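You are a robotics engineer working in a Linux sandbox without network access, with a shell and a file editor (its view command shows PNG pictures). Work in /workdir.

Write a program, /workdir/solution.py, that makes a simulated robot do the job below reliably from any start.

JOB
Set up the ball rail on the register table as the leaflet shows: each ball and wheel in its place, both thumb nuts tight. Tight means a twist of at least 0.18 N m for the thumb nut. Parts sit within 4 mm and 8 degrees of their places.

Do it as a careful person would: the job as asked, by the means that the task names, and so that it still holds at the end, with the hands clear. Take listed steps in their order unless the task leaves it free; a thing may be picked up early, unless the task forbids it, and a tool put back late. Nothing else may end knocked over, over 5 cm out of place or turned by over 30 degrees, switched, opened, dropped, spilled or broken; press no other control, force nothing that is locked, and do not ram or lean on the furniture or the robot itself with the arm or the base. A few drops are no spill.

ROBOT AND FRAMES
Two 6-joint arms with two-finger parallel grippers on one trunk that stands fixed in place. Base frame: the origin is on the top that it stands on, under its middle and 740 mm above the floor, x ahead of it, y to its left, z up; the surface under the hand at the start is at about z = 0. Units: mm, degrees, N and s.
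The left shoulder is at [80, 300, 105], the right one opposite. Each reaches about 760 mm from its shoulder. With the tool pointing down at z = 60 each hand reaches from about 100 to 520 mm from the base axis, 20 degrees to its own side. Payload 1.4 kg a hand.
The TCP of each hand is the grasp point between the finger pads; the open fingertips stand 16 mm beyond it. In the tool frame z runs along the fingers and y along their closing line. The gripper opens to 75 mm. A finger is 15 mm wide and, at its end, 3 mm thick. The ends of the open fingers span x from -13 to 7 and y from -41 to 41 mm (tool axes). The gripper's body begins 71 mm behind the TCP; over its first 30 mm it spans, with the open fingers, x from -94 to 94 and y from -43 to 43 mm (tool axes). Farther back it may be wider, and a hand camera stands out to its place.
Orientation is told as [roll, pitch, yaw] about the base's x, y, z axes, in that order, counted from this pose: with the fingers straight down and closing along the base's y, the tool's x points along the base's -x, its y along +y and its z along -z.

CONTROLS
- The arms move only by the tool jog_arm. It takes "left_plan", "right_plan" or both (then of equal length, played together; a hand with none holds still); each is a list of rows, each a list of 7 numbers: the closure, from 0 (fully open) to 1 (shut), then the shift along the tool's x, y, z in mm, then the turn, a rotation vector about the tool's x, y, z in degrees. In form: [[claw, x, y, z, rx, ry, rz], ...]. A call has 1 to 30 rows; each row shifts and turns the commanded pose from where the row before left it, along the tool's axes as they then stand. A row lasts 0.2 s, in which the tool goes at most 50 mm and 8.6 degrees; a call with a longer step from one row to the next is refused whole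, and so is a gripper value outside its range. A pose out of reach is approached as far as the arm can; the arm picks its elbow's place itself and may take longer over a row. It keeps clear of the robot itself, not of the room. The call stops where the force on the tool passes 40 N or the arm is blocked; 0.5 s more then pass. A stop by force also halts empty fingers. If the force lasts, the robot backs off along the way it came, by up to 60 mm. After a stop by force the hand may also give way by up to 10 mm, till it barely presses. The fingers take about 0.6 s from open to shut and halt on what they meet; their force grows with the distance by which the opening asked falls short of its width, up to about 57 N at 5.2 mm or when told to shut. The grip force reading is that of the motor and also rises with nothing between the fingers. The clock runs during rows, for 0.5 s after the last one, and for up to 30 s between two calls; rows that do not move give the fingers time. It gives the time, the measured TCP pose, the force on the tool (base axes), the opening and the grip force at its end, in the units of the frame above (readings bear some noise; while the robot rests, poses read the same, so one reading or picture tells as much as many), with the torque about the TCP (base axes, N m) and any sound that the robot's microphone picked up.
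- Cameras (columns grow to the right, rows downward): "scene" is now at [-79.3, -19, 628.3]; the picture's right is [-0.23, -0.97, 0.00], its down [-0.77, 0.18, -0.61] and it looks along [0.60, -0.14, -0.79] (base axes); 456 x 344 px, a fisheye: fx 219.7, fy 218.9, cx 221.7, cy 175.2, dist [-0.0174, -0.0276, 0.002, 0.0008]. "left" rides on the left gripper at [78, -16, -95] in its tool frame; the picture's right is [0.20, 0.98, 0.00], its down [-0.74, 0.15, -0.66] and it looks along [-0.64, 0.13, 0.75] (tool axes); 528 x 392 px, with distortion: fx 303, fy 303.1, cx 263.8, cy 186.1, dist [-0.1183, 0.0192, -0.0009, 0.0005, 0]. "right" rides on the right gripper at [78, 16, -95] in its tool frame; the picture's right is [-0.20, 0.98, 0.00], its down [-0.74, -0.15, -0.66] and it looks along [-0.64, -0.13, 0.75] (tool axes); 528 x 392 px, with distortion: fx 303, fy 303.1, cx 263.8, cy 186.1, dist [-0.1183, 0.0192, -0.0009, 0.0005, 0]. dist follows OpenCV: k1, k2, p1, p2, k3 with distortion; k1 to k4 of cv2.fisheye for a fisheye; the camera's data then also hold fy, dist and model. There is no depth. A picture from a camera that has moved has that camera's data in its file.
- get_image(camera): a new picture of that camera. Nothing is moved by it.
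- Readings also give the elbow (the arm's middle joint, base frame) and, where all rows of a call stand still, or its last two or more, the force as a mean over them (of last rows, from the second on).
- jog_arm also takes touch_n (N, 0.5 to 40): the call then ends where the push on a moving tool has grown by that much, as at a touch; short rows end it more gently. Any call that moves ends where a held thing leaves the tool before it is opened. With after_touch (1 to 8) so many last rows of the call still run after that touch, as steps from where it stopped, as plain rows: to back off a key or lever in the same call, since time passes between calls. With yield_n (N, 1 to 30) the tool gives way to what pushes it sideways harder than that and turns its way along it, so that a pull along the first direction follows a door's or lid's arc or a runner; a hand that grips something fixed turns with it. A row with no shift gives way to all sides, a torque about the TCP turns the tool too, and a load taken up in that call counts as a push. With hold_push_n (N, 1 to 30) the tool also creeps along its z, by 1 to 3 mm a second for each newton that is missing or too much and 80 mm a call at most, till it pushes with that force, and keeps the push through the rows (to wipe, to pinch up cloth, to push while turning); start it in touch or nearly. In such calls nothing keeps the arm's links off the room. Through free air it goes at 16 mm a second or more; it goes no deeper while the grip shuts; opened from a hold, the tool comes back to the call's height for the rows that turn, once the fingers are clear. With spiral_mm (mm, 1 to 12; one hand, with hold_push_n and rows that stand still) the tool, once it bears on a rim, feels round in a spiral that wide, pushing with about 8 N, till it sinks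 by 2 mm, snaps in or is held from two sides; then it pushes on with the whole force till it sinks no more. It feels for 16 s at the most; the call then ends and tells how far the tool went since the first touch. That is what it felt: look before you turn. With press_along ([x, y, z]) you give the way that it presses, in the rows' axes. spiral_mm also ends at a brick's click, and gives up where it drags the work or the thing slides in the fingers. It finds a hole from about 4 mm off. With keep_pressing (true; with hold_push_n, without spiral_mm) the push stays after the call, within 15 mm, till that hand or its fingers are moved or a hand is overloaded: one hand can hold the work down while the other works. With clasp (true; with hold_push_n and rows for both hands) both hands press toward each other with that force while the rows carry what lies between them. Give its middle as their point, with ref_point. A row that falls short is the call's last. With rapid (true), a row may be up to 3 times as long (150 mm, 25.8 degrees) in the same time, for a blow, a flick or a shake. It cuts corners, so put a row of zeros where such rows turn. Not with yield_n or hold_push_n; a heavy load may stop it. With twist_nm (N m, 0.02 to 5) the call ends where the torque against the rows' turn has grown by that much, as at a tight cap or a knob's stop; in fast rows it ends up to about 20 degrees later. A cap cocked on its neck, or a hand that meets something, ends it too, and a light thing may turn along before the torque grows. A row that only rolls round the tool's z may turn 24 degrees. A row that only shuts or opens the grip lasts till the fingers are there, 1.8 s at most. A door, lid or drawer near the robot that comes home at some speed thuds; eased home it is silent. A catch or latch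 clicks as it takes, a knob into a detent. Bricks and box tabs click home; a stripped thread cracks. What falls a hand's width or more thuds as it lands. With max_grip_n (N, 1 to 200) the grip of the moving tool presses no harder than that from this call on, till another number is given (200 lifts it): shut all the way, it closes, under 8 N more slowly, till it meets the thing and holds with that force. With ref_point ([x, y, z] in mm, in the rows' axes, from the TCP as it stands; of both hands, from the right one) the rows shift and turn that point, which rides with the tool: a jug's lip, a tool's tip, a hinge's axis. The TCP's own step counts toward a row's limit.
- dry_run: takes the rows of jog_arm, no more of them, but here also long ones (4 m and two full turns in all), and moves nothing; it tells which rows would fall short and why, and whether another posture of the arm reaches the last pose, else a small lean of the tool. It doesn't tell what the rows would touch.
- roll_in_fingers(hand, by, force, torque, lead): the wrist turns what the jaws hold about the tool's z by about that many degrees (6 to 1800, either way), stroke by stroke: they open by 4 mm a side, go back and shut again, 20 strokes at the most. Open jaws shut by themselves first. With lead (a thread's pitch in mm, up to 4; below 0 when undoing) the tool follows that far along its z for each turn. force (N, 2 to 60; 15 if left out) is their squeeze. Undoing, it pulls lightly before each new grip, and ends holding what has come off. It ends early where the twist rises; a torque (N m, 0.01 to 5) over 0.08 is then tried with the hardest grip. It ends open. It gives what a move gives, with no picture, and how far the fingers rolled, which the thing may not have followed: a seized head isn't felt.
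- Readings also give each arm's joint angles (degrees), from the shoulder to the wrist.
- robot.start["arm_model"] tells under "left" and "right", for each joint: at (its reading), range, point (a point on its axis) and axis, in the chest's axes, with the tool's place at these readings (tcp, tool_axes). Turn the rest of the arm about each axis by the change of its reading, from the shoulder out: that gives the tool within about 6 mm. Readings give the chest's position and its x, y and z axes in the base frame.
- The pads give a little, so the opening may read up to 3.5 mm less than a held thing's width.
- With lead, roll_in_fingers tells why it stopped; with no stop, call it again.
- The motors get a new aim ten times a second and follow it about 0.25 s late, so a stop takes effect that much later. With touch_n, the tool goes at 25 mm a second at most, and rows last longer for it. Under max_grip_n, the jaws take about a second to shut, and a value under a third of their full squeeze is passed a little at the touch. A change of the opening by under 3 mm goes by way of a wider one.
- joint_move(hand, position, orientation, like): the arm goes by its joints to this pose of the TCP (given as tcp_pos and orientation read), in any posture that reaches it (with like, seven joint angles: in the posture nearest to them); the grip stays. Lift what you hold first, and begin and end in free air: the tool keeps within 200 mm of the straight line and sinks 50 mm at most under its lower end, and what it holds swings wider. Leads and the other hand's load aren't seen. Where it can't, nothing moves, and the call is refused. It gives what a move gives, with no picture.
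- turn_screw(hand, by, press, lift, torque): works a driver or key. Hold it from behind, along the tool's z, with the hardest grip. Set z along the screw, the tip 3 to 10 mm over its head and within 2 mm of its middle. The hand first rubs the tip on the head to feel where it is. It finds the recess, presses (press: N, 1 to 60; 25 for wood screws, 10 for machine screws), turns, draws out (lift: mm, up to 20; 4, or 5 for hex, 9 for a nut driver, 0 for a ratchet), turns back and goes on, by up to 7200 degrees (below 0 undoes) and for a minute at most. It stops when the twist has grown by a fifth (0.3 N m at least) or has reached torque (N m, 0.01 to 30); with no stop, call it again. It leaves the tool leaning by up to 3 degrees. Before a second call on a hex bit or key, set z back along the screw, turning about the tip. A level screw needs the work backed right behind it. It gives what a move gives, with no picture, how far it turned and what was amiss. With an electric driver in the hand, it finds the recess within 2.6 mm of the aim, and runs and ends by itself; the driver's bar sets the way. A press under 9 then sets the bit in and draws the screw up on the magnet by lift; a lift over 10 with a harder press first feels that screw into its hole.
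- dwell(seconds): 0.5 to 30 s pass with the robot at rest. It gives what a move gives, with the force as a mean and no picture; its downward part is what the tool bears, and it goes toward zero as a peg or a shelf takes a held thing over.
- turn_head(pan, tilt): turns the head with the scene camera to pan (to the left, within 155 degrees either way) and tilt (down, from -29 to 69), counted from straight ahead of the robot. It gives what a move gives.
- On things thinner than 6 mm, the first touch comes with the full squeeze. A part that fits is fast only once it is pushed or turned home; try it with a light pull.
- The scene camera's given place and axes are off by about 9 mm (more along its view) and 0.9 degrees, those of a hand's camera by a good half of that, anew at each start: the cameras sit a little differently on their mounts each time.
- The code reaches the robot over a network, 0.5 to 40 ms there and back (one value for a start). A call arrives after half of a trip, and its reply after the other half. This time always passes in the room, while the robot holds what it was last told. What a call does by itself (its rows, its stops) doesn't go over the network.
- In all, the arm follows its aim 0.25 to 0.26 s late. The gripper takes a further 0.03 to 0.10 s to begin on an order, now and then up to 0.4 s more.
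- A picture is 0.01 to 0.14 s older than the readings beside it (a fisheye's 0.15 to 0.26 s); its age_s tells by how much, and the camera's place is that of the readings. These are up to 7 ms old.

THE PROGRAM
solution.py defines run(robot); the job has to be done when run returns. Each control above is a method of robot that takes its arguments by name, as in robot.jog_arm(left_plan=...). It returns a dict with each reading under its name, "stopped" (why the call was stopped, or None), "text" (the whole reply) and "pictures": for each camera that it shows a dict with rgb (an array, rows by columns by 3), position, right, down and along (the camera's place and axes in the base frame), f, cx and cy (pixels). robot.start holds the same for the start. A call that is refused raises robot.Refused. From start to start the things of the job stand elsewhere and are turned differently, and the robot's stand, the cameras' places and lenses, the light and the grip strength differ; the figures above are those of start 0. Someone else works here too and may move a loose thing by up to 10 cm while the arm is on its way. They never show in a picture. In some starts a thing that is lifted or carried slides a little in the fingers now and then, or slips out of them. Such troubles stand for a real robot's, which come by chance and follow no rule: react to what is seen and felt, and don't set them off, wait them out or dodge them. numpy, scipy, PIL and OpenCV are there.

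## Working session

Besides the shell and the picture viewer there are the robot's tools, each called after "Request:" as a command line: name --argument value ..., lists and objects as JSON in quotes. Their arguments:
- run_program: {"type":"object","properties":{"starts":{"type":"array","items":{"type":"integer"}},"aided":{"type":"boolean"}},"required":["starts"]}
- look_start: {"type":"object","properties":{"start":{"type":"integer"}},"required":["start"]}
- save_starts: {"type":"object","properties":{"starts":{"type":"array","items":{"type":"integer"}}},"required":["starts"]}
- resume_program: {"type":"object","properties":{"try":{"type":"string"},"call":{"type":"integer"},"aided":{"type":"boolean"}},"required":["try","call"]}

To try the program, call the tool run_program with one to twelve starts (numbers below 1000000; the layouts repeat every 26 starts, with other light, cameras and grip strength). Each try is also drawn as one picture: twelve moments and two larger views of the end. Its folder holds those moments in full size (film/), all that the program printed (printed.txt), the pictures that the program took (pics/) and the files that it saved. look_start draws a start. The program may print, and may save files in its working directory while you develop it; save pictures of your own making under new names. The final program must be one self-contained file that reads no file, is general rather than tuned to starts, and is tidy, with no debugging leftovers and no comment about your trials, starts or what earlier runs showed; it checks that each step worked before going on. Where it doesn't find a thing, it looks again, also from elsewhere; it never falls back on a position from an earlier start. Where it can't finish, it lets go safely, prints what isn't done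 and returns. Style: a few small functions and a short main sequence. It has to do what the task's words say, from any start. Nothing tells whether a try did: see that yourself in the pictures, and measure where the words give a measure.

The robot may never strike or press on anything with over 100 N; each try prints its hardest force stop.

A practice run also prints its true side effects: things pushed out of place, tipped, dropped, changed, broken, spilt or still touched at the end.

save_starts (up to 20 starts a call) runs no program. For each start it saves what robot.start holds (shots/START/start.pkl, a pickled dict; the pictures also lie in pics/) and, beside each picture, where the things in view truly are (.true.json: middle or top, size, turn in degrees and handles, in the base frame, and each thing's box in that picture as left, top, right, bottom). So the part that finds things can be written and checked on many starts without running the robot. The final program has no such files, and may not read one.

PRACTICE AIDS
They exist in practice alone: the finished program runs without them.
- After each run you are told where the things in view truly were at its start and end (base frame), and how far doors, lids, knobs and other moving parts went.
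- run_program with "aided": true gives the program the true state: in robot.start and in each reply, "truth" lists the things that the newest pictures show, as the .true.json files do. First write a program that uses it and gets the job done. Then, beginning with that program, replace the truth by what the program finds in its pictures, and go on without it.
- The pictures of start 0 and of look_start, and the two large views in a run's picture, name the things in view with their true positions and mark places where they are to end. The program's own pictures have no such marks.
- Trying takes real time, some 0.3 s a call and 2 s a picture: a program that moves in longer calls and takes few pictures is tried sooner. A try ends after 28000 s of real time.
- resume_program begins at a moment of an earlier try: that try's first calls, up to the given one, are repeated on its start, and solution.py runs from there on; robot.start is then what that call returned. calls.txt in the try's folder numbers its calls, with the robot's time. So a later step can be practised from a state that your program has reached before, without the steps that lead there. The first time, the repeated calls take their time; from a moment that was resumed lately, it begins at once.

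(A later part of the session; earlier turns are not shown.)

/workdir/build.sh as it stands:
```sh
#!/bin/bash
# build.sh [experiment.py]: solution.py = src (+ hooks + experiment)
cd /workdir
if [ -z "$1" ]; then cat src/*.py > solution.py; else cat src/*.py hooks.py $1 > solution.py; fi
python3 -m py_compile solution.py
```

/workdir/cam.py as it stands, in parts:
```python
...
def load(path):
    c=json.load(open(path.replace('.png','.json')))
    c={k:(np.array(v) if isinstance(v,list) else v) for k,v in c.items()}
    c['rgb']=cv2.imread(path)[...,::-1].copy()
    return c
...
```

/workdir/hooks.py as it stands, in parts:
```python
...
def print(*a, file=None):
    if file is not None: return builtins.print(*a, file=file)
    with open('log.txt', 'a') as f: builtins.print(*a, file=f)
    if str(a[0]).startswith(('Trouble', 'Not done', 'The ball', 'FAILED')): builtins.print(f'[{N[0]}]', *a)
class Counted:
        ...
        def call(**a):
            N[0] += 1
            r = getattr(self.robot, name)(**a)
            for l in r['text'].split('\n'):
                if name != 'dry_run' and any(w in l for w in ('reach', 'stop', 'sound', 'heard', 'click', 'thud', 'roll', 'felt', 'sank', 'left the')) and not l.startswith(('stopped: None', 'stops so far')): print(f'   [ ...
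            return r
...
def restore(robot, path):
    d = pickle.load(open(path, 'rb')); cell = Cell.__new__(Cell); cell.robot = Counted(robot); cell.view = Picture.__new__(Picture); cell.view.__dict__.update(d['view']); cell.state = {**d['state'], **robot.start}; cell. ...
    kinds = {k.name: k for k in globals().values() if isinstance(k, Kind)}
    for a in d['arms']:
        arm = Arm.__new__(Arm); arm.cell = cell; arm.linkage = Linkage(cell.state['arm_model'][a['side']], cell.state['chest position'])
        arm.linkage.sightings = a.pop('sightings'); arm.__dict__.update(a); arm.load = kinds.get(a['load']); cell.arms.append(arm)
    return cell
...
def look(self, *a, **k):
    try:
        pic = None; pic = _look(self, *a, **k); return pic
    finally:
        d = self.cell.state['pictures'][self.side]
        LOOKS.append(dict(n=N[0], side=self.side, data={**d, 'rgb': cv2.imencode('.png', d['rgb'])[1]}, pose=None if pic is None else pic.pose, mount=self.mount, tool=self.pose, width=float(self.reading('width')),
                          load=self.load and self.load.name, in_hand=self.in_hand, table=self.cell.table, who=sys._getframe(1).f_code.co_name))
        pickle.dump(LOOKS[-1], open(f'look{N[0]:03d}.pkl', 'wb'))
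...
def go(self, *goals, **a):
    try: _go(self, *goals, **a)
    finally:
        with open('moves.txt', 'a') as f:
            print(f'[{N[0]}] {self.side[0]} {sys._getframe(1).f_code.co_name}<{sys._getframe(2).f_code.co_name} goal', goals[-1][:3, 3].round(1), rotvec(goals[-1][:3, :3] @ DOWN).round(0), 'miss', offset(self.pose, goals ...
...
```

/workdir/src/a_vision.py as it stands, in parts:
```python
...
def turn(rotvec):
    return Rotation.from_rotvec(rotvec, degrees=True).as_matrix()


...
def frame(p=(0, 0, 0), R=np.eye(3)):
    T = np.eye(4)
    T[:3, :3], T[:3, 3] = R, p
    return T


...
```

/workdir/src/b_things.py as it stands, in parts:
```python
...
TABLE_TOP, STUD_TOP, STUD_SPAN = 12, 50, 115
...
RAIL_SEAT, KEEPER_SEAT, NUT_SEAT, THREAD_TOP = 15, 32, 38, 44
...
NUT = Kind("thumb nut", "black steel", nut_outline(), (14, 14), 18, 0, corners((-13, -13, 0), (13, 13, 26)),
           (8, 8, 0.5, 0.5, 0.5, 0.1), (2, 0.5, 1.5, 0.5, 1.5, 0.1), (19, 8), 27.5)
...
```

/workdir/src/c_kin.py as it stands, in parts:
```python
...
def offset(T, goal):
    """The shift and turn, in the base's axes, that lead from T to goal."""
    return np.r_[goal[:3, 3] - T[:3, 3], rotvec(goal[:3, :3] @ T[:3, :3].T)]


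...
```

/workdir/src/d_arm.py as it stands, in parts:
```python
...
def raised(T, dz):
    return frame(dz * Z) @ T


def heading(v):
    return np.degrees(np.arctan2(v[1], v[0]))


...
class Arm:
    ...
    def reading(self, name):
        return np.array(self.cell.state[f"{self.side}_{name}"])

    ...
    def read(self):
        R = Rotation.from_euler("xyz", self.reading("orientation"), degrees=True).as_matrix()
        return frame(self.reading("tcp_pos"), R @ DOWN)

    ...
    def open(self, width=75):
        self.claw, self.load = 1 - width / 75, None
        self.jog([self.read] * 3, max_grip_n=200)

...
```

```bash
cd /workdir; cat src/b_things.py; cat hooks.py; cat x5.py x6.py; ls runs | tail -30
```

```text
# ---------------------------------------------------------------- the things
# The table's frame lies on the bench midway between the studs, with y against the red arrow. The
# rail and the keeper have their length along x and their underside at z = 0; a nut stands on z = 0.
# A ball and a wheel have their frame in their middle, the wheel its axle along y.

DARK, PALE = np.array([-1, -1, -1]) / 3, np.array([1.5, -1.2, 0])
RED, BLUE, YELLOW = np.array([1, -0.7, -0.3]), np.array([0, -1, 1]), np.array([0.5, 0.5, -1])
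ORANGE, STEEL = np.array([1, -0.5, -0.5]), np.array([-1, -1, 2])

TABLE_TOP, STUD_TOP, STUD_SPAN = 12, 50, 115
POCKET_PITCH, FORK_SPAN, BAR_PASS = 28, 165, 80
RAIL_SEAT, KEEPER_SEAT, NUT_SEAT, THREAD_TOP = 15, 32, 38, 44


def corners(low, high):
    return np.array([(x, y, z) for x in (low[0], high[0]) for y in (low[1], high[1]) for z in (low[2], high[2])], float)


def table_outline(bare):
    z = TABLE_TOP
    arrow = [(0, 100.2), (11.9, 131.5), (4.1, 131.5), (4.1, 169.9), (-4.1, 169.9), (-4.1, 131.5), (-11.9, 131.5)]
    parts = [polygon([(x - 40.95, y, z) for x, y in arrow], RED, spacing=1.5)]
    for s in (1, -1):
        parts += [disc((x, s * 198, z + 0.6), 3.9, DARK, n=14) for x in (-47.9, 27.8)]
        parts += [line((x, s * (0 if bare else 182), z), (x, s * 200, z), -np.sign(x) * X, DARK) for x in (-13.93, 13.93)]
        if bare:
            parts.append(rod((0, s * STUD_SPAN, z + 8), (0, s * STUD_SPAN, STUD_TOP - 4), 3, STEEL, weight=0.2))
    rim, guide = np.array([(-57.1, -207.3, 0), (47, -207.3, 0), (47, 207.3, 0), (-57.1, 207.3, 0)]), unit(X + Z / 2)
    for a, b in zip(rim, np.roll(rim, -1, 0)):
        inward = np.cross(Z, unit(b - a))
        top = guide if inward[0] < -0.5 else Z
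        parts.append(line(a + 9.3 * Z, b + 9.3 * Z, inward - Z, PALE, 4, radius=2.7, faces=(top, -inward), weight=0.5))
    parts.append(line((45.8, -195, 17.3), (45.8, 195, 17.3), -X - Z, PALE, 4, faces=(Z, guide), weight=0.3))
    return np.concatenate(parts)


def rail_outline(covered=False):
    body = block((-135, -16.9, 0), (135, 16.9, 11.8), BLUE)
    parts = [body[np.abs(body[:, 1, 0]) > 0.5]]
    for s in (1, -1):
        for t in (1, -1):
            for a, b in ((135.3, 160.2), (169.7, 178.4)):
                prong = block(*np.sort([(s * a, t * 8.6, 12), (s * b, t * 14.7, 26)], 0), BLUE, spacing=1.5, weight=0.7)
                parts.append(prong[prong[:, 0, 2] > 12])
        if not covered:
            parts += [disc((s * STUD_SPAN, 0, 17), 3.5, DARK, n=14), disc((s * STUD_SPAN, 0, 17), 10, -DARK, weight=0.3)]
    if not covered:
        parts += [disc((k * POCKET_PITCH, 0, 11.8), 11.9, 0.2 * DARK - BLUE, n=28) for k in range(-3, 4)]
    return np.concatenate(parts)


def keeper_outline():
    return np.concatenate([block((-128, -15, 0), (128, 15, 6), YELLOW)]
                          + [disc((k * POCKET_PITCH, 0, 6), 7.85, -YELLOW) for k in range(-3, 4)]
                          + [disc((s * STUD_SPAN, 0, 6), 3.5, -YELLOW, n=14) for s in (1, -1)])


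def nut_outline():
    knob = drum((0, 0, 13.4), (0, 0, 24.2), 13.6, DARK + np.array([0.5, -1, 0.5]))
    foot = drum((0, 0, 0), (0, 0, 3), 9.6, DARK)
    ring = [disc((0, 0, 26), 9.4, DARK, weight=0.5), disc((0, 0, 26), 8.2, -DARK, weight=0.5)]
    return np.concatenate([knob, foot[foot[:, 0, 2] < 0.1], *ring])


def wheel_outline(colour):
    wheel = drum((0, -6, 0), (0, 6, 0), 21.8, colour, n=48)
    return wheel[wheel[:, 0, 2] > -9]


def finger_outline(width):
    parts = []
    for s in (1, -1):
        tip, back, heel, knee, root, wing = (np.array([(5.3, 0, 16), (5.3, 2.8, 16), (-7.5, 0, 16), (5.3, 7.55, -11.05),
                                                       (5.3, 21.6, -45), (-38.7, 1.3, -20)]) + Y * width / 2) * [1, s, 1]
        parts += [line(back, knee, -s * Y, DARK, 1.5), line(knee, root, -s * Y, DARK, 1.5), line(tip, back, -Z, DARK, 0.6),
                  line(heel, wing, s * Y, DARK, 1.5), line(tip, heel, s * Y, DARK, 1.5)]
    return np.concatenate(parts)


CAMERA = corners((70, -25, -110), (98, 25, -80))


def hand_parts(width):
    """The corners of the convex parts of the hand, in the tool's frame."""
    end = [(5.3, 0, 16), (5.3, 2.8, 16), (-7.5, 0, 16), (5.3, 7.6, -11), (-39, 1.3, -20), (5.3, 0, -11)]
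    root = [(5.3, 7.6, -11), (5.3, 0, -11), (-39, 1.3, -20), (-60, 1.5, -45), (-60, 2, -70), (6, 29, -58), (6, 29, -75), (6, 3, -75)]
    base = corners((-90, 0, -71), (6, 6, -62))
    fingers = [(np.array(part) + Y * width / 2) * [1, s, 1] for part in (end, root, base) for s in (1, -1)]
    return fingers + [corners((-94, -43, -101), (8, 43, -66))]


@dataclass(eq=False)
class Kind:
    name: str
    tone: str
    outline: np.ndarray
    patch: tuple  # half the length and width that it covers as seen from above,
    level: float  # at this height
    rest: float = 0  # the height of its frame where it lies in wait
    box: np.ndarray = None
    spread: tuple = ()  # how far its pose may differ from the expected one where it lies,
    play: tuple = ()  # and in the fingers
    hold: tuple = ()  # the height of the point by which it is held, and how far beyond the TCP that is held
    width: float = 0
    squeeze: float = 200
    sure: float = 0.5  # the share of a fit above which nothing else is taken for it


def ball(name, tone, sure):
    return Kind(name, tone, None, (11, 11), 16, 16, corners((-9, -9, -9), (9, 9, 9)), (8, 8, 0.5), (3, 0.5, 2), (0, 11), 22, 25, sure)


def wheel(name, tone, edge, sure):
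    return Kind(name, tone, wheel_outline(edge), (20, 11), 31, 22, corners((-21, -10, -22), (21, 10, 22)),
                (8, 8, 1, 2, 0.1, 3), (3, 0.5, 3, 0.5, 0.1, 0.5), (0, 24), 12, 30, sure)


TABLE = Kind("register table", "cream olive steel", table_outline(True), (210, 55), 12)
RAIL = Kind("ball rail", "blue", rail_outline(), (179, 17), 12, 0, corners((-179, -17, 0), (179, 17, 26)),
            (15, 10, 2, 1, 1, 3), (4, 1, 3, 0.7, 4, 0.7), (6, 12.5), 34)
KEEPER = Kind("keeper bar", "yellow", keeper_outline(), (128, 15), 12, 6, corners((-128, -15, 0), (128, 15, 6)),
              (10, 10, 6, 1, 1, 3), (4, 1, 3, 0.7, 4, 0.7), (3, 13.5), 30)
NUT = Kind("thumb nut", "black steel", nut_outline(), (14, 14), 18, 0, corners((-13, -13, 0), (13, 13, 26)),
           (8, 8, 0.5, 0.5, 0.5, 0.1), (2, 0.5, 1.5, 0.5, 1.5, 0.1), (19, 8), 27.5)
RUBBER_WHEEL, BRUSH_WHEEL = wheel("rubber wheel", "black", DARK, 0.6), wheel("brush wheel", "orange", ORANGE, 0.45)
STEEL_BALL, GLASS_BALL = ball("steel ball", "steel", 0.52), ball("glass ball", "green", 0.7)
PLASTIC_BALL = ball("plastic ball", "red", 0.69)
BARS, WHEELS, BALLS = (RAIL, KEEPER), (RUBBER_WHEEL, BRUSH_WHEEL), (STEEL_BALL, GLASS_BALL, PLASTIC_BALL)


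def fit_ball(pic, kind, T, spread):
    """Fit a ball to the round patch of its colour within 10 mm of T."""
    sight = unit(T[:3, 3] - pic.pose[:3, 3])
    across = unit(np.cross(sight, pic.pose[:3, 1]))
    a, b = np.meshgrid(*[np.arange(-28, 28.1, 0.5)] * 2)
    grid, r = a[..., None] * across + b[..., None] * np.cross(sight, across), np.hypot(a, b)
    uv = pic.project(T[:3, 3] + grid).astype(np.float32)
    shown = np.float32(pic.shows(uv, 1))
    colour = shown * cv2.remap(pic.shade(kind.tone), uv[..., 0], uv[..., 1], cv2.INTER_LINEAR)
    disc, ring = np.float32(np.clip((11 - r) / 3, 0, 1)), np.float32((r > 11) & (r < 15))
    inside = cv2.filter2D(colour, -1, disc) / disc.sum()
    around = cv2.filter2D(colour, -1, ring) / (cv2.filter2D(shown, -1, ring) + 50)
    score = np.where(r < 10, inside - 1.3 * around, -1)
    best = np.argmax(score - 0.025 * (r / max(spread)) ** 2)
    shift, way = grid.reshape(-1, 3)[best] @ T[:3, :3], sight @ T[:3, :3]
    weighed = way / np.square(spread[:3])
    return Fit(T @ frame(shift - way * (shift @ weighed) / (way @ weighed)), score.flat[best], None)


def measure(pic, kind, T, pixels=0, spread=None):
    """Fit a thing expected at T to the picture; a bar is also tried one pocket to either side."""
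    spread = spread or kind.spread
    if kind in BALLS:
        return fit_ball(pic, kind, T, spread)
    found = fit(pic, kind.outline, T, spread, pixels, 3 if kind in BARS else 0)
    others = [fit(pic, kind.outline, found.pose @ frame(k * POCKET_PITCH * X), spread) for k in (1, -1) if kind in BARS]
    return max([found] + others, key=lambda one: one.share - (0 if one is found else 0.02))


def measure_held(pic, kind, T):
    """Fit a thing that was at T in the tool's frame; it may have slid and turned between the pads."""
    if kind in BALLS:
        return fit_ball(pic, kind, T, kind.play)
    pads = frame(kind.hold[1] * Z)
    tilts = (0,) if kind in WHEELS else range(-18, 19, 6)
    fits = [fit(pic, kind.outline, pads @ frame(R=turn(tilt * Y)) @ inv(pads) @ T, kind.play, 24, 3 * (kind in BARS)) for tilt in tilts]
    return fits[np.argmax([found.share - abs(tilt) / 150 for found, tilt in zip(fits, tilts)])]


def coloured(pic, kind, T):
    """The share of the thing's middle that has its colour in the picture."""
    spots = apply(T, np.mean(kind.box, 0) + np.stack(np.meshgrid(*[np.linspace(-4, 4, 5)] * 3), -1).reshape(-1, 3))
    uv = pic.project(spots + (14 * Z if kind in WHEELS else 6 * Z if kind is NUT else 0))
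    u, v = np.round(uv[pic.shows(uv)]).astype(int).T
    return pic.shade(kind.tone)[v, u].sum() / len(uv)


# ---------------------------------------------------------------- finding things by their colour

CELL = 2.0
BENCH = np.stack(np.meshgrid(np.arange(-60, 760, CELL), np.arange(-640, 640, CELL), [0.0], indexing="ij"), -1)[:, :, 0]


def from_above(pic, image, level):
    """An image laid out on the bench's grid at that height, and where the picture shows the grid."""
    q = apply(inv(pic.pose), BENCH + level * Z)
    uv = pic.pixels(q).astype(np.float32)
    shown = pic.shows(uv, 1) & (q[..., 2] > 30)
    return cv2.remap(image, uv[..., 0], uv[..., 1], cv2.INTER_LINEAR), shown


def stencils(kind, yaw):
    """Weights that add up to 1: those of the thing's patch, and those of a rim around it."""
    long, wide = kind.patch
    n = int((long + 16) / CELL)
    grid = np.stack(np.meshgrid(*[np.arange(-n, n + 1) * CELL] * 2, [0], indexing="ij"), -1)[:, :, 0]
    along, across, _ = np.moveaxis(grid @ turn(yaw * Z), -1, 0)
    outside = np.maximum(abs(along) - long, abs(across) - wide)
    if long < 50:
        outside = np.hypot(np.maximum(abs(along) - long + wide, 0), across) - wide
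    patch, rim = np.clip(-outside / 4, 0, 1), np.clip(np.minimum(outside / 6, (16 - outside) / 3), 0, 1)
    return np.float32(patch / patch.sum()), np.float32(rim / rim.sum())


def spots(pic, kind, yaws, table=None):
    """Where the picture shows a patch like the thing's on the bench or the table: (score, pose), the best first."""
    layers, shown = from_above(pic, np.dstack([pic.shade(kind.tone), pic.shade("bench wood")]), kind.level)
    colour, ground = np.moveaxis(layers, -1, 0)
    if kind in BARS:
        ground = 1 - colour
    elif table is not None:
        on_table = np.all(np.abs(apply(inv(table), BENCH)[..., :2] + [5, 0]) < TABLE.patch[::-1], -1)
        ground = np.where(on_table, 1 - colour, ground)
    colour, ground = np.float32(np.where(shown, colour, 0.35)), np.float32(np.where(shown, ground, 0.75))
    scores = np.array([cv2.filter2D(colour, -1, patch) + cv2.filter2D(ground, -1, rim) - 1
                       for patch, rim in (stencils(kind, yaw) for yaw in yaws)])
    best = scores.max(0)
    peaks = np.argwhere((best == cv2.dilate(best, np.ones((13, 13)))) & (best > 0.26))
    found = [(best[i, j], frame(BENCH[i, j] + kind.rest * Z, turn(yaws[scores[:, i, j].argmax()] * Z))) for i, j in peaks]
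    return sorted(found, key=lambda spot: -spot[0])


# ================================================================ development hooks
import pickle, time, sys, traceback
np.set_printoptions(suppress=True, precision=2, linewidth=220)
N = [0]; LOG = []; T0 = time.time()
import builtins
def print(*a, file=None):
    if file is not None: return builtins.print(*a, file=file)
    with open('log.txt', 'a') as f: builtins.print(*a, file=f)
    if str(a[0]).startswith(('Trouble', 'Not done', 'The ball', 'FAILED')): builtins.print(f'[{N[0]}]', *a)
class Counted:
    def __init__(self, robot): self.robot, self.start, self.Refused = robot, robot.start, robot.Refused
    def __getattr__(self, name):
        def call(**a):
            N[0] += 1
            r = getattr(self.robot, name)(**a)
            for l in r['text'].split('\n'):
                if name != 'dry_run' and any(w in l for w in ('reach', 'stop', 'sound', 'heard', 'click', 'thud', 'roll', 'felt', 'sank', 'left the')) and not l.startswith(('stopped: None', 'stops so far')): print(f'   [{N[0]}] !', l[:400])
            return r
        return call
_init = Cell.__init__
def init(self, robot): _init(self, Counted(robot))
Cell.__init__ = init
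def checkpoint(cell, name):
    robot, cell.robot = cell.robot, None
    state = {k: v for k, v in cell.state.items() if k != 'pictures'}
    pickle.dump(dict(n=N[0], state=state, view=cell.view.__dict__, cell={k: v for k, v in cell.__dict__.items() if k not in ('arms', 'state', 'robot', 'view')and not isinstance(v,Kind)},
                     arms=[{**{k: v for k, v in a.__dict__.items() if k not in ('cell', 'linkage', 'load')}, 'load': a.load and a.load.name, 'sightings': a.linkage.sightings} for a in cell.arms]), open(f'cp_{name}.pkl', 'wb'))
    cell.robot = robot; print(f'#### checkpoint {name} call {N[0]} t={cell.state["time"]} real={time.time()-T0:.0f}')
def restore(robot, path):
    d = pickle.load(open(path, 'rb')); cell = Cell.__new__(Cell); cell.robot = Counted(robot); cell.view = Picture.__new__(Picture); cell.view.__dict__.update(d['view']); cell.state = {**d['state'], **robot.start}; cell.__dict__.update(d['cell']); cell.arms = []; N[0] = d['n']
    kinds = {k.name: k for k in globals().values() if isinstance(k, Kind)}
    for a in d['arms']:
        arm = Arm.__new__(Arm); arm.cell = cell; arm.linkage = Linkage(cell.state['arm_model'][a['side']], cell.state['chest position'])
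        arm.linkage.sightings = a.pop('sightings'); arm.__dict__.update(a); arm.load = kinds.get(a['load']); cell.arms.append(arm)
    return cell
_fit = fit
def fit(pic, outline, T, spread, pixels=0, degrees=0):
    r = _fit(pic, outline, T, spread, pixels, degrees)
    who = sys._getframe(1).f_code.co_name; who = sys._getframe(2).f_code.co_name + '_' + sys._getframe(1).f_locals['kind'].tone.split()[0] if who == 'measure' else who
    if who in ('<listcomp>', 'measure_held'): return r
    return report(pic, outline, T, r, who)
def report(pic, outline, T, r, who):
    print(f'   [{N[0]}] fit {who} n={len(outline)} share {r.share:.2f} step', step_of(inv(T) @ r.pose))
    im = (255 * (np.clip(pic.rgb, 0, 255) / 255) ** .75).astype(np.uint8)[..., ::-1].copy()
    im[pic.hidden > 0] = im[pic.hidden > 0] * 0.8 + np.array([30, 0, 0])
    im = cv2.resize(im, None, fx=1.5, fy=1.5, interpolation=cv2.INTER_CUBIC)
    p, uv, n, c, w = seen_edges(pic, outline, r.pose)
    if len(p):
        off, cl = find_edges(pic, uv, n, c, 2)
        for q, a, b in zip(uv, off, cl): cv2.circle(im, tuple(int(v) for v in np.round(((q + .5) * 1.5 - .5) * 8)), 7, (0, 255, 0) if abs(a) < 1 and b > .4 else (0, 0, 255), -1, cv2.LINE_AA, 3)
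    LOG.append(0); cv2.imwrite(f'f{N[0]:03d}_{len(LOG):03d}_{who}.jpg', im if pic.fisheye else im[::-1, ::-1])
    return r

_look = Arm.look
LOOKS = []
def look(self, *a, **k):
    try:
        pic = None; pic = _look(self, *a, **k); return pic
    finally:
        d = self.cell.state['pictures'][self.side]
        LOOKS.append(dict(n=N[0], side=self.side, data={**d, 'rgb': cv2.imencode('.png', d['rgb'])[1]}, pose=None if pic is None else pic.pose, mount=self.mount, tool=self.pose, width=float(self.reading('width')),
                          load=self.load and self.load.name, in_hand=self.in_hand, table=self.cell.table, who=sys._getframe(1).f_code.co_name))
        pickle.dump(LOOKS[-1], open(f'look{N[0]:03d}.pkl', 'wb'))
Arm.look = look

_fit_ball = fit_ball
def fit_ball(pic, kind, T, spread):
    r = _fit_ball(pic, kind, T, spread); who = sys._getframe(2).f_code.co_name + '_' + kind.tone
    print(f'   [{N[0]}] ball {who} share {r.share:.2f} step', (inv(T) @ r.pose)[:3, 3])
    im = (255 * (np.clip(pic.rgb, 0, 255) / 255) ** .75).astype(np.uint8)[..., ::-1].copy()
    im = cv2.resize(im, None, fx=1.5, fy=1.5, interpolation=cv2.INTER_CUBIC)
    for q in pic.project(circle(r.pose[:3, 3], 11, unit(r.pose[:3, 3] - pic.pose[:3, 3]))[0]): cv2.circle(im, tuple(int(v) for v in np.round(((q + .5) * 1.5 - .5) * 8)), 7, (0, 255, 255), -1, cv2.LINE_AA, 3)
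    LOG.append(0); cv2.imwrite(f'f{N[0]:03d}_{len(LOG):03d}_{who}.jpg', im[::-1, ::-1])
    return r
_go = Arm.go
def go(self, *goals, **a):
    try: _go(self, *goals, **a)
    finally:
        with open('moves.txt', 'a') as f:
            print(f'[{N[0]}] {self.side[0]} {sys._getframe(1).f_code.co_name}<{sys._getframe(2).f_code.co_name} goal', goals[-1][:3, 3].round(1), rotvec(goals[-1][:3, :3] @ DOWN).round(0), 'miss', offset(self.pose, goals[-1]).round(1), 'F', self.reading('ft_force'), 'w', self.reading('width'), file=f)
Arm.go = go

def traced(name, show):
    f = globals()[name]
    def g(*a, **k):
        r = f(*a, **k); print(f'   [{N[0]}] {name}', show(r, *a, **k)); return r
    globals()[name] = g
traced('choose_grip', lambda r, arm, pic, kind, T, goals: (arm.side, kind.name, T[:3, 3], 'lean %.0f roll %.0f' % (np.degrees(np.arccos(min(1, -r[2, 2]))), arm.roll(r))))
traced('in_place', lambda r, pic, kind, seat: (kind.name, bool(r)))
traced('wiggle', lambda r, arm, radius: (radius, (arm.pose @ arm.in_hand)[:3, 3]))
traced('lower', lambda r, arm, seat, rim: step_of(inv(seat) @ arm.pose @ arm.in_hand))
traced('cinch', lambda r, arm, friction: (r, friction, arm.reading('moment')))
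_attempt = attempt
def attempt(cell, step, *a):
    r = _attempt(cell, step, *a); cell.done = getattr(cell, 'done', 0) + 1
    checkpoint(cell, str(cell.done)); return r
def resume(robot, path, done, until=99):
    cell = restore(robot, path); cell.done = done
    for step in STEPS[done:until]:
        if not attempt(cell, *step[1:]): print('FAILED', step[0]); break
    attempt(cell, clear_hands)

_held = measure_held
def measure_held(pic, kind, T):
    r = _held(pic, kind, T)
    if kind not in BALLS: report(pic, kind.outline, T, r, 'held_' + kind.tone.split()[0])
    return r
STEPS[:] = [s for s in STEPS if s[1] is not tighten_nut]

def run(robot):
    cell = restore(robot, '/workdir/runs/029_start29/cp_1.pkl')
    arm = cell.arms[1]; arm.claw = 1.0; arm.load = RAIL
    arm.in_hand = inv(grip_pose(RAIL, np.eye(4), pointing(0)))
    start = arm.pose
    def show(s): builtins.print(s, offset(start, arm.pose).round(1), arm.reading('ft_force'), arm.reading('moment'))
    show('start')
    arm.go(raised(start, 6), pace=3); show('up')
    for x in range(8, 81, 8):
        try: arm.go(frame((x, 0, 6)) @ start, pace=4)
        except Trouble as t: builtins.print(t); break
        show(x)
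    arm.look(); builtins.print(step_of(arm.pose @ arm.in_hand))
    for z in (20, 35, 50):
        arm.go(frame((x, 0, z)) @ start, pace=6); show(z)
    arm.look(); builtins.print(step_of(arm.pose @ arm.in_hand))
026_start14
026_start15
026_start19
026_start37
027_start10
027_start12
027_start13
027_start15
027_start16
027_start17
027_start18
027_start4
027_start6
027_start63
027_start8
027_start9
028_start13
029_start26
029_start27
029_start28
029_start29
029_start30
029_start31
029_start32
029_start33
029_start34
029_start35
029_start36
029_start38
030_start29
```

```bash
cd /workdir; cp -r src src_bak4; cat anom.py; python3 anom.py 'runs/029*' | cut -c1-230 | head -70
```

```text
import sys,re,glob,os
for r in sorted(glob.glob(sys.argv[1])):
    out=[]; f=r+'/log.txt' if os.path.exists(r+'/log.txt') else r+'/printed.txt'
    for l in open(f):
        l=l.strip()
        m=re.match(r'\[(\d+)\] (fit|ball) (held|look|pick)_(\w+) .*share (\S+) step \[(.*)\]',l)
        if m:
            v=[float(x) for x in m[6].split()]
            if max(map(abs,v[:3]))>(5.5 if m[3]=='pick' else 3.2) or (len(v)>3 and max(map(abs,v[3:]))>3.5) or float(m[5])<.38: out.append(l)
        elif 'Trouble' in l or ('!' in l and 'torque grew' not in l) or 'Not done' in l: out.append(l[:200])
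        elif 'wiggle' in l: out.append(l.split(',')[0])
        elif 'cinch' in l: out.append(l)
    print('==',r[5:],' | '.join(x for x in out if 'wiggle' in x))
    for x in out:
        if 'wiggle' not in x: print('    ',x)
== 029_start26 
     Trouble: the ball rail is not in its place
     Trouble: no ball rail is to be seen
     Trouble: no ball rail is to be seen
     Trouble: the right hand does not get to [279. 124.  69.]
== 029_start27 [44] wiggle (2.5 | [317] wiggle (2.5 | [323] wiggle (3.5
== 029_start28 
== 029_start29 
     [37] fit held_blue n=1224 share 0.59 step [  2.14   0.11  -2.29  -0.26 -14.88   0.18]
     [38] ! stops so far: 1, the hardest at 51 N
     [38] ! stopped in row 4 (right hand): the force on the tool passed its limit at 51 N (the readings are from after the stop); the commanded pose is now the measured one
     Trouble: the right arm was stopped in row 4 (right hand): the force on the tool passed its limit at 51 N (the readings are from after the stop); the commanded pose is now the measured one
     [39] ! stops so far: 1, the hardest at 51 N
     [40] fit held_blue n=1224 share 0.53 step [  1.14  -0.32  -8.62  -0.12 -11.96   0.25]
     [41] ! stops so far: 1, the hardest at 51 N
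     [42] ! stops so far: 1, the hardest at 51 N
     [43] ! stops so far: 1, the hardest at 51 N
     [44] ! stops so far: 1, the hardest at 51 N
     [45] ! stops so far: 1, the hardest at 51 N
     [46] ! stops so far: 1, the hardest at 51 N
     [47] ! stops so far: 1, the hardest at 51 N
     [48] ! stops so far: 1, the hardest at 51 N
     [49] ! stops so far: 1, the hardest at 51 N
     [51] ! stops so far: 1, the hardest at 51 N
     [53] ! stops so far: 1, the hardest at 51 N
     [56] ! stops so far: 1, the hardest at 51 N
     [57] ! stops so far: 1, the hardest at 51 N
     [59] ! stops so far: 1, the hardest at 51 N
     [60] ! stops so far: 1, the hardest at 51 N
     [61] ! stops so far: 1, the hardest at 51 N
     [62] ! stops so far: 1, the hardest at 51 N
     [63] ! stops so far: 1, the hardest at 51 N
     [64] ! stops so far: 1, the hardest at 51 N
     [65] ! stops so far: 1, the hardest at 51 N
     [66] fit held_blue n=1224 share 0.59 step [  2.44   0.08  -1.81  -0.24 -15.1    0.21]
     [67] ! stops so far: 1, the hardest at 51 N
     [68] fit held_blue n=1224 share 0.52 step [ 1.36 -0.3  -3.15 -0.16 -8.39 -0.57]
     [69] ! stops so far: 1, the hardest at 51 N
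     [71] ! right hand out of reach, approached as far as the arm can: row 11 (row 11: joint 4 at its end (1 is at the shoulder); short by 27.0 mm and 2.0 degrees)
     [71] ! stops so far: 1, the hardest at 51 N
     [72] ! right hand out of reach, approached as far as the arm can: row 2 (row 2: joint 4 at its end (1 is at the shoulder); short by 11.0 mm and 1.0 degrees)
     [72] ! stops so far: 1, the hardest at 51 N
     [73] ! right hand out of reach, approached as far as the arm can: row 2 (row 2: joint 4 at its end (1 is at the shoulder); short by 23.0 mm and 2.0 degrees)
     [73] ! stops so far: 1, the hardest at 51 N
     [75] ! right hand out of reach, approached as far as the arm can: row 2 (row 2: joint 4 at its end (1 is at the shoulder); short by 26.0 mm and 2.0 degrees)
     [75] ! stops so far: 1, the hardest at 51 N
     Trouble: the right hand does not get to [245. -34.  77.]
     [76] ! right hand out of reach, approached as far as the arm can: row 1 (row 1: joint 4 at its end (1 is at the shoulder); short by 10.0 mm and 0.0 degrees)
     [76] ! stops so far: 1, the hardest at 51 N
     [77] ! right hand out of reach, approached as far as the arm can: row 1 (row 1: joint 4 at its end (1 is at the shoulder); short by 9.0 mm and 0.0 degrees)
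     [77] ! stops so far: 1, the hardest at 51 N
     [79] ! stops so far: 1, the hardest at 51 N
     [81] ! right hand out of reach, approached as far as the arm can: row 7 (row 7: joint 4 at its end (1 is at the shoulder); short by 4.0 mm and 7.0 degrees)
     [81] ! stops so far: 1, the hardest at 51 N
     [83] ! stops so far: 1, the hardest at 51 N
     [85] ! stops so far: 1, the hardest at 51 N
     [86] ! stops so far: 1, the hardest at 51 N
     [87] ! stops so far: 1, the hardest at 51 N
     [88] ! stops so far: 2, the hardest at 51 N
     [88] ! stopped in row 2 (right hand): the force on the tool passed its limit at 43 N (the readings are from after the stop); the commanded pose is now the measured one
     Trouble: the right arm was stopped in row 2 (right hand): the force on the tool passed its limit at 43 N (the readings are from after the stop); the commanded pose is now the measured one
     [89] ! stops so far: 2, the hardest at 51 N
     [90] ! stops so far: 2, the hardest at 51 N
     [91] ! stops so far: 2, the hardest at 51 N
     [92] fit held_blue n=1224 share 0.53 step [-1.07  0.12  2.42 -0.25  6.52  0.46]
     [93] ! stops so far: 2, the hardest at 51 N
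     [94] ! stops so far: 2, the hardest at 51 N
     [95] ! stops so far: 2, the hardest at 51 N
     [96] ! stops so far: 3, the hardest at 51 N
     [96] ! stopped in row 2 (right hand): the force on the tool passed its limit at 46 N (the readings are from after the stop); the commanded pose is now the measured one
```

```bash
cd /workdir; awk -F'[][]' '$2>=335 && $2<=400' runs/029_start36/moves.txt | cut -c1-200; grep -n "" runs/029_start36/log.txt | awk -F'[][]' '$2>=335 && $2<=400' | cut -c1-200
```

```text
[335] l move<pick goal [361.3 174.7  50. ] [ 0.  0. 23.] miss [ 0.6 -0.3  4.3 -0.2 -0.6 -0. ] F [-3.5  1.6 -1.6] w 26.5
[336] l travel<carry goal [243.2  74.7  86.2] [  0.   0. -51.] miss [ 0.3  0.5 -0.7  0.1  0.5  0. ] F [-1.3  1.  -0.1] w 26.5
[337] l move<lower goal [243.2  74.7  80.2] [  0.   0. -51.] miss [-0.4  0.6 -3.4  0.2  0.5 -0.2] F [-0.7  0.8  0.9] w 26.4
[338] l settle<move goal [243.2  74.7  80.2] [  0.   0. -51.] miss [ 0.4 -0.1  0.5  0.2  0.2  0.2] F [ 0.  -0.7  0.4] w 26.4
[340] l settle<lower goal [243.6  74.3  80.7] [  0.  -0. -51.] miss [ 0.6 -0.5  1.2 -0.3 -0.3  0.1] F [-1.9  1.2 -1.2] w 26.4
[341] l settle<lower goal [243.6  74.3  80.7] [  0.  -0. -51.] miss [-0.4  0.5  1.1 -0.1 -0.3 -0.1] F [-1.1  2.5 -1.6] w 26.4
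[342] l settle<lower goal [243.6  74.3  80.7] [  0.  -0. -51.] miss [-0.5  0.1  0.7 -0.3 -0.  -0.1] F [ 0.4 -1.   0.4] w 26.4
[343] l lower<g goal [243.6  74.3  66.7] [  0.  -0. -51.] miss [ 0.5 -0.1 -4.9  0.2 -0.3 -0.1] F [ 1.8 -1.2  3.6] w 26.4
[344] l lower<g goal [243.1  74.4  68.7] [ -0.   0. -51.] miss [ 0.   0.1 -2.8  0.1  0.1  0. ] F [ 2.2 -2.6  5.9] w 26.4
[346] l move<let_go goal [243.2  74.8 107.2] [ -0.   0. -51.] miss [ 0.4 -0.2  8.7  0.3  0.3 -0. ] F [ 0.9 -0.1 -1.3] w 37.4
[347] l settle<move goal [243.2  74.8 107.2] [ -0.   0. -51.] miss [-0.3 -0.3 -1.1  0.2  0.2 -0. ] F [-0.3  0.  -0.5] w 37.4
[348] l travel<look_at goal [230.4  90.5 100. ] [  0.   0. -51.] miss [-0.3  0.4 -0.6  0.1 -0.1 -0.2] F [ 2.2 -1.7  0.6] w 75.0
[350] l travel<park goal [290. 370. 115.] [0. 0. 0.] miss [-2.1  0.2 -0.2 -0.4  0.4  0.2] F [-2.5 -0.9 -2.6] w 75.0
[351] r travel<look_at goal [259.  -49.5 100. ] [ 0.  0. 52.] miss [ 1.3  0.  -0.9 -0.2  0.2 -0.1] F [-3.1 -2.9 -1.6] w 74.9
[354] r travel<pick goal [335.5  53.6  61.4] [ 5. -9. 52.] miss [-1.3  1.  -2.2 -0.2  0.   0.1] F [0.6 0.6 2.4] w 27.0
[357] r move<pick goal [337.4  56.6  46.7] [ 5. -9. 52.] miss [-0.5  0.9 -0.5 -0.  -0.1 -0.1] F [-1.6  1.2  1.1] w 41.1
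[358] r move<pick goal [339.5  59.4  27. ] [ 5. -9. 52.] miss [-0.6  0.1  0.2 -0.  -0.1 -0.1] F [0.4 1.4 0.5] w 41.1
[360] r move<pick goal [340.2  59.6  49.4] [ 5. -9. 52.] miss [ 0.6  0.9  1.7  0.3 -0.2 -0.1] F [-2.2 -3.  -1. ] w 26.3
[361] r travel<carry goal [ 242.4 -155.5  105.3] [  3. -10.  38.] miss [-0.1 -1.2  1.1 -0.2  0.1  0.3] F [-1.6 -0.6 -0.2] w 26.3
[362] r move<lower goal [ 242.4 -155.5   79.3] [  3. -10.  38.] miss [ 1.3 -0.6 -2.4 -0.2  0.2  0.2] F [1.4 1.3 1.1] w 26.3
[363] r settle<move goal [ 242.4 -155.5   79.3] [  3. -10.  38.] miss [ 1.   0.2  1.4  0.4 -0.4 -0.1] F [-0.6  0.4 -0.6] w 26.3
[365] r settle<lower goal [ 242.8 -155.4   79.2] [  3. -10.  38.] miss [-0.5  0.4  0.7 -0.  -0.1 -0.2] F [-1.3  0.  -1.3] w 26.3
[366] r lower<g goal [ 242.8 -155.4   65.2] [  3. -10.  38.] miss [ -0.8  -0.2 -11.   -0.4   0.6  -0.2] F [-0.2  0.5  7.2] w 26.3
[368] r move<lower goal [ 242.8 -155.4   79.2] [  3. -10.  38.] miss [-0.9 -0.6  2.9 -0.1  0.2 -0.1] F [1.3 0.6 6.5] w 26.3
[369] r settle<move goal [ 242.8 -155.4   79.2] [  3. -10.  38.] miss [-1.1 -0.6  2.7 -0.1  0.2 -0.1] F [-0.8 -0.7  1.6] w 26.3
[371] r settle<lower goal [ 243.  -155.3   79.1] [ 3. -9. 38.] miss [-0.8 -0.4  2.7 -0.3  0.3 -0.1] F [-0.3 -0.6  0.6] w 26.3
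[372] r lower<g goal [ 243.  -155.3   65.1] [ 3. -9. 38.] miss [ -0.9  -0.2 -10.8  -0.1   0.5  -0.1] F [ 0.6  0.8 11.5] w 26.3
[374] r move<lower goal [ 243.  -155.3   79.1] [ 3. -9. 38.] miss [-0.5 -0.6  3.  -0.   0.4  0.1] F [0.6 0.5 7.7] w 26.3
[375] r settle<move goal [ 243.  -155.3   79.1] [ 3. -9. 38.] miss [-0.9 -0.4  2.9  0.1  0.1  0.1] F [-0.7 -1.3  4.7] w 26.3
[377] r settle<lower goal [ 243.1 -155.3   79. ] [ 3. -9. 38.] miss [-0.9  0.3  2.5  0.  -0.2  0.1] F [-0.5 -0.2  1.7] w 26.3
[378] r lower<g goal [ 243.1 -155.3   65. ] [ 3. -9. 38.] miss [ -0.1  -0.8 -11.1  -0.3   0.5  -0.1] F [ 3.7  0.6 11.9] w 26.3
[381] r move<lower goal [ 243.1 -155.3   79. ] [ 3. -9. 38.] miss [-0.8 -0.1  2.7 -0.2 -0.2  0.1] F [-2.  -0.3  9. ] w 26.3
[382] r settle<move goal [ 243.1 -155.3   79. ] [ 3. -9. 38.] miss [-0.4 -0.5  2.8 -0.1 -0.   0.1] F [ 2.4 -0.4  8. ] w 26.3
[384] r settle<lower goal [ 243.1 -155.2   78.9] [ 3. -9. 38.] miss [-0.4 -0.3  2.6 -0.1 -0.2  0.2] F [0.4 0.2 5.3] w 26.3
[385] r lower<g goal [ 243.1 -155.2   64.9] [ 3. -9. 38.] miss [ -0.5  -0.1 -11.   -0.2   0.4   0.2] F [ 1.2  0.7 15.1] w 26.3
[388] r travel<carry goal [340.5  60.3 104.9] [  6. -13.  52.] miss [ 6.3  7.  30.8  2.2 -3.5  0.2] F [-5.8 -6.5 -2.4] w 26.3
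[390] r move<set_down goal [340.7  60.5  39.8] [ 4. -9. 52.] miss [ 0.1 -1.3 -1.4 -0.5 -0.2  0.1] F [-3.1 -3.3 -0.9] w 26.3
[391] r move<set_down goal [340.7  60.5  23.8] [ 4. -9. 52.] miss [-0.9 -1.  -1.9 -0.4  0.3  0.1] F [4.6 5.1 2. ] w 26.3
[392] r settle<move goal [340.7  60.5  23.8] [ 4. -9. 52.] miss [-0.9 -1.  -2.  -0.2  0.4  0.1] F [5.9 5.7 4. ] w 26.3
[394] r move<let_go goal [336.7  56.1  56.5] [ 4. -9. 52.] miss [ 1.   0.8  6.8  0.7 -0.5 -0.1] F [-1.2 -1.8 -1.2] w 37.3
[395] r settle<move goal [336.7  56.1  56.5] [ 4. -9. 52.] miss [-0.6 -0.5 -1.4  0.   0.2  0. ] F [-0.2 -0.2 -0.6] w 37.3
[397] r travel<park goal [ 290. -370.  115.] [0. 0. 0.] miss [ 1.5 -1.7 -1.5 -0.2 -0.   0.2] F [-3.7  1.4 -1.7] w 75.0
[400] r travel<look_at goal [ 227.3 -167.4  100. ] [ 0.  0. 38.] miss [ 0.5  1.4 -0.3 -0.   0.1 -0.4] F [-1.  -1.8 -1.6] w 75.0
215:   [339] fit held_black n=154 share 0.53 step [-0.67 -0.1  -0.42 -0.03  0.21  0.  ]
216:   [339] fit sight n=2160 share 0.59 step [ 0.47 -0.29  0.54  0.08  0.03  0.09]
217:   [344] lower [-0.32 -0.51  0.84 -0.32 -0.07  0.06]
218:   [349] fit sight n=2160 share 0.63 step [ 0.26 -0.24  0.41 -0.05 -0.01  0.08]
219:   [349] fit in_place_black n=154 share 0.66 step [ 0.26 -0.04  0.06  0.23  0.24  0.  ]
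220:   [349] in_place ('thumb nut', True)
222:   [352] fit sight n=2160 share 0.66 step [ 0.33 -0.12  0.1   0.21  0.23  0.17]
223:   [352] fit examine_black n=154 share 0.77 step [-4.48  3.96  0.01 -0.01 -0.04  0.  ]
224:   [353] choose_grip ('right', 'thumb nut', array([340.04,  59.52,   0.01]), 'lean 10 roll 0')
225:   [356] fit sight n=2160 share 0.43 step [-0.26  0.93  0.4   0.12  0.11  0.02]
226:   [356] fit pick_black n=154 share 0.82 step [ 0.93  0.41  0.1   0.12  0.04 -0.  ]
227:   [364] fit held_black n=154 share 0.62 step [-0.26  0.24  0.1  -0.   -0.16 -0.  ]
228:   [364] fit sight n=2160 share 0.57 step [ 0.74 -0.39 -0.31  0.02 -0.   -0.21]
229:   [367] wiggle (2.5, array([ 243.95, -153.94,   51.01]))
230:   [370] fit held_black n=154 share 0.61 step [-0.05  0.03  0.09  0.08 -0.39 -0.  ]
231:   [370] fit sight n=2160 share 0.57 step [ 0.1   0.3   0.01 -0.04  0.01  0.03]
232:   [373] wiggle (3.5, array([ 243.85, -154.34,   50.9 ]))
233:   [376] fit held_black n=154 share 0.63 step [-0.13  0.04  0.15  0.04  0.13  0.  ]
234:   [376] fit sight n=2160 share 0.58 step [ 0.03  0.01 -0.18 -0.06  0.02  0.04]
235:   [380] wiggle (5, array([ 243.76, -154.82,   51.26]))
236:   [383] fit held_black n=154 share 0.62 step [-0.09  0.    0.09 -0.    0.05  0.  ]
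237:   [383] fit sight n=2160 share 0.57 step [-0.2   0.24 -0.22 -0.06  0.02  0.09]
238:   [387] wiggle (5, array([ 243.77, -155.02,   51.09]))
240:   [389] fit held_black n=154 share 0.60 step [-0.28  0.    0.19  0.05 -0.09 -0.  ]
241:   [389] fit sight n=2160 share 0.40 step [-0.35  0.05 -0.45 -0.03  0.07  0.1 ]
```

```bash
cd /workdir; grep -l spiral -r --include=*.py . | head -20; grep -h -i -E "spiral|felt|sank" runs/*/printed.txt | cut -c1-330 | head -20; ls shots | head -3; python3 -c "
import json,glob
f=glob.glob('shots/1/pics/*scene*.true.json')+glob.glob('shots/1/*scene*.true.json')
print(f); d=json.load(open(f[0])); print(json.dumps(d)[:1800])"
```

```text
0
1
10
['shots/1/pics/000_scene.true.json']
{"time_s": 0.0, "things": [{"name": "ball rail", "centre": [312.0, -358.0, 13.0], "size": [358.0, 34.0, 26.0], "yaw": 1.0, "tilt": 0, "foot_top_z": [0.0, 26.0], "box": [353, 123, 366, 202]}, {"name": "keeper bar", "centre": [265.0, 291.0, 3.0], "size": [256.0, 30.0, 6.0], "yaw": 8.0, "tilt": 0, "foot_top_z": [0.0, 6.0], "box": [161, 96, 191, 159]}, {"name": "steel ball", "centre": [147.0, -186.0, 16.0], "size": [22.0, 22.0, 22.0], "yaw": -90.0, "tilt": 0, "foot_top_z": [5.0, 27.0], "box": [310, 194, 318, 202]}, {"name": "glass ball", "centre": [147.0, -270.0, 16.0], "size": [22.0, 22.0, 22.0], "yaw": -90.0, "tilt": 0, "foot_top_z": [5.0, 27.0], "box": [334, 202, 342, 209]}, {"name": "plastic ball", "centre": [147.0, -228.0, 16.0], "size": [22.0, 22.0, 22.0], "yaw": -90.0, "tilt": 0, "foot_top_z": [5.0, 27.0], "box": [323, 197, 330, 205]}, {"name": "rubber wheel", "centre": [353.0, -241.0, 22.0], "size": [44.0, 36.0, 44.0], "yaw": -90.0, "tilt": 2, "foot_top_z": [-1.0, 45.0], "box": [329, 139, 343, 150]}, {"name": "brush wheel", "centre": [353.0, -161.0, 22.0], "size":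 [44.0, 36.0, 44.0], "yaw": -90.0, "tilt": 2, "foot_top_z": [-1.0, 45.0], "box": [308, 132, 322, 143]}, {"name": "thumb nut", "centre": [364.0, 140.0, 13.0], "size": [28.0, 27.0, 26.0], "yaw": 162.0, "tilt": 0, "foot_top_z": [0.0, 26.0], "handles": [[364.0, 140.0, 20.0]], "box": [224, 107, 234, 117]}, {"name": "thumb nut", "centre": [361.0, 78.0, 13.0], "size": [28.0, 27.0, 26.0], "yaw": -171.0, "tilt": 0, "foot_top_z": [0.0, 26.0], "handles": [[361.0, 78.0, 20.0]], "box": [242, 112, 251, 121]}, {"name": "orange ink can", "centre": [595.0, 285.0, 46.0], "size": [119.0, 119.0, 92.0], "yaw": -80.0, "tilt": 0, "foot_top_z": [0.0, 92.0], "box": [195, 42, 225, 75]}, {"name": "colour strip", "centre": [220.0, 375
```

```bash
cd /workdir; for r in runs/02[3-9]*; do f=$r/log.txt; [ -f $f ] || f=$r/printed.txt; echo -n "$(basename $r): "; grep -E "choose_grip.*nut|wiggle|\] lower" $f | awk '/choose_grip/{n=1; match($0,/lean [0-9]+ roll -?[0-9]+/); printf " N(%s)", substr($0,RSTART,RLENGTH)} /wiggle/{printf " w"} /lower/{printf " |"}'; echo; done
```

```text
023_start0:  | | N(lean 0 roll -0) | N(lean 0 roll -90) w | w w w w w w w w | |
023_start2:  | w w | N(lean 0 roll -0) | N(lean 0 roll -75) w | | |
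024_start11:  | | N(lean 0 roll -45) w | N(lean 0 roll -45) N(lean 0 roll 0) | | |
024_start3:  w | | N(lean 0 roll 0) w | N(lean 0 roll 0) N(lean 0 roll 0) | | |
024_start5:  | | N(lean 0 roll -0) | N(lean 0 roll -60) | | |
024_start7:  | | N(lean 0 roll -0) | N(lean 0 roll -0) N(lean 0 roll 0) | w | |
025_start11: 
026_start14:  w | | N(lean 0 roll -60) | N(lean 0 roll -45) N(lean 0 roll 0) | | |
026_start15: 
026_start19:  | w | N(lean 0 roll 45) | N(lean 0 roll 30) | | |
026_start37:  | | N(lean 15 roll 90) | N(lean 0 roll -60) w | N(lean 0 roll -0)
027_start10:  | | N(lean 0 roll 45) | N(lean 10 roll -0) | | |
027_start12:  | w | N(lean 0 roll -60) | N(lean 30 roll -15) w | | |
027_start13:  | | N(lean 0 roll -45) w | N(lean 0 roll -15) N(lean 0 roll 0) | w w | |
027_start15:  | | N(lean 0 roll -60) | N(lean 10 roll -30) N(lean 0 roll 0) | | |
027_start16:  | | N(lean 0 roll -45) | N(lean 0 roll -45) | | |
027_start17:  | | N(lean 0 roll -45) | N(lean 10 roll 30) w w | | |
027_start18:  | | N(lean 0 roll -30) | N(lean 0 roll -15) N(lean 0 roll -0) | | |
027_start4:  | | N(lean 0 roll -0) | N(lean 0 roll -45) N(lean 0 roll 0) | | |
027_start6:  | | N(lean 0 roll -0) | N(lean 0 roll -60) | | |
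027_start63:  | | N(lean 15 roll 90) w w | N(lean 0 roll -45) N(lean 0 roll -0) | | |
027_start8:  | | N(lean 0 roll -60) | N(lean 20 roll 30) N(lean 0 roll -0) N(lean 0 roll -15) | | |
027_start9:  | | N(lean 0 roll 45) w w | N(lean 0 roll -30) N(lean 0 roll 0) w w | | |
028_start13: 
029_start26:  | | | N(lean 0 roll -15) | N(lean 0 roll -45) N(lean 0 roll 0) | | |
029_start27:  w | | N(lean 0 roll -30) | N(lean 0 roll 75) w w | | |
029_start28:  | | N(lean 0 roll 0) | N(lean 0 roll 90) | | |
029_start29: 
029_start30:  | | N(lean 0 roll -0) | N(lean 10 roll 30) w w | | |
029_start31:  | | N(lean 0 roll -45) | N(lean 0 roll 75) | | |
029_start32:  | | N(lean 0 roll -0) | N(lean 0 roll -60) | | |
029_start33:  | | N(lean 0 roll -15) w | N(lean 0 roll -30) N(lean 0 roll 0) | | |
029_start34:  | | N(lean 0 roll -60) w | N(lean 0 roll -90) N(lean 0 roll 0) | | |
029_start35:  | | N(lean 0 roll 45) | N(lean 0 roll -45) N(lean 0 roll -0) | | |
029_start36:  | | N(lean 0 roll 45) | N(lean 10 roll 0) w w w w N(lean 10 roll 0) w w w w N(lean 10 roll 15) N(lean 0 roll -45) N(lean 0 roll 0) | | |
029_start38:  | | N(lean 0 roll -60) w | N(lean 15 roll 90) w | | |
```

```bash
cd /workdir; grep checkpoint runs/029_start36/log.txt; sed -n 360,368p runs/029_start36/calls.txt | cut -c1-200
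cat > x6.py <<'E'

def run(robot):
    cell = restore(robot, '/workdir/runs/029_start36/cp_7.pkl')
    arm = cell.arms[1]; arm.claw = 1.0; arm.load = NUT
    arm.in_hand = pickle.load(open('/workdir/runs/029_start36/look364.pkl', 'rb'))['in_hand']
    seat = frame(cell.seat(-STUD_SPAN, THREAD_TOP)[:3, 3], turn(heading((arm.pose @ arm.in_hand)[:, 0]) * Z))
    def show(s): builtins.print(s, offset(seat, arm.pose @ arm.in_hand).round(1), arm.reading('ft_force'), arm.reading('moment'), cell.state['time'])
    arm.look(); show('start')
    for t in cell.state.get('truth', []) if isinstance(cell.state.get('truth'), list) else [cell.state.get('truth')]: builtins.print(str(t)[:250])
    arm.go(raised(arm.pose, -5), pace=4); show('down')
    r = cell.call('jog_arm', right_plan=[[1, 0, 0, 0, 0, 0, 0]] * 3, hold_push_n=8, spiral_mm=5, press_along=list(map(float, -arm.read[2, :3])))
    builtins.print(r['text'][:1500]); show('spiral')
    arm.look(); show('after')
E
./build.sh x6.py
```

```text
#### checkpoint 1 call 21 t=26.9 real=42
#### checkpoint 2 call 50 t=62.9 real=107
#### checkpoint 3 call 150 t=180.1 real=254
#### checkpoint 4 call 237 t=278.3 real=428
#### checkpoint 5 call 298 t=355.8 real=565
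#### checkpoint 6 call 325 t=389.4 real=633
#### checkpoint 7 call 349 t=416.6 real=685
#### checkpoint 8 call 514 t=648.2 real=1101
#### checkpoint 9 call 576 t=726.4 real=1243
#### checkpoint 10 call 599 t=753.0 real=1300
#### checkpoint 11 call 602 t=756.9 real=1305
360 430.5 s jog_arm
361 433.6 s jog_arm
362 434.9 s jog_arm
363 435.9 s jog_arm
364 435.9 s get_image
365 437.1 s jog_arm
366 438.6 s jog_arm
367 443.4 s jog_arm
368 444.3 s jog_arm
```

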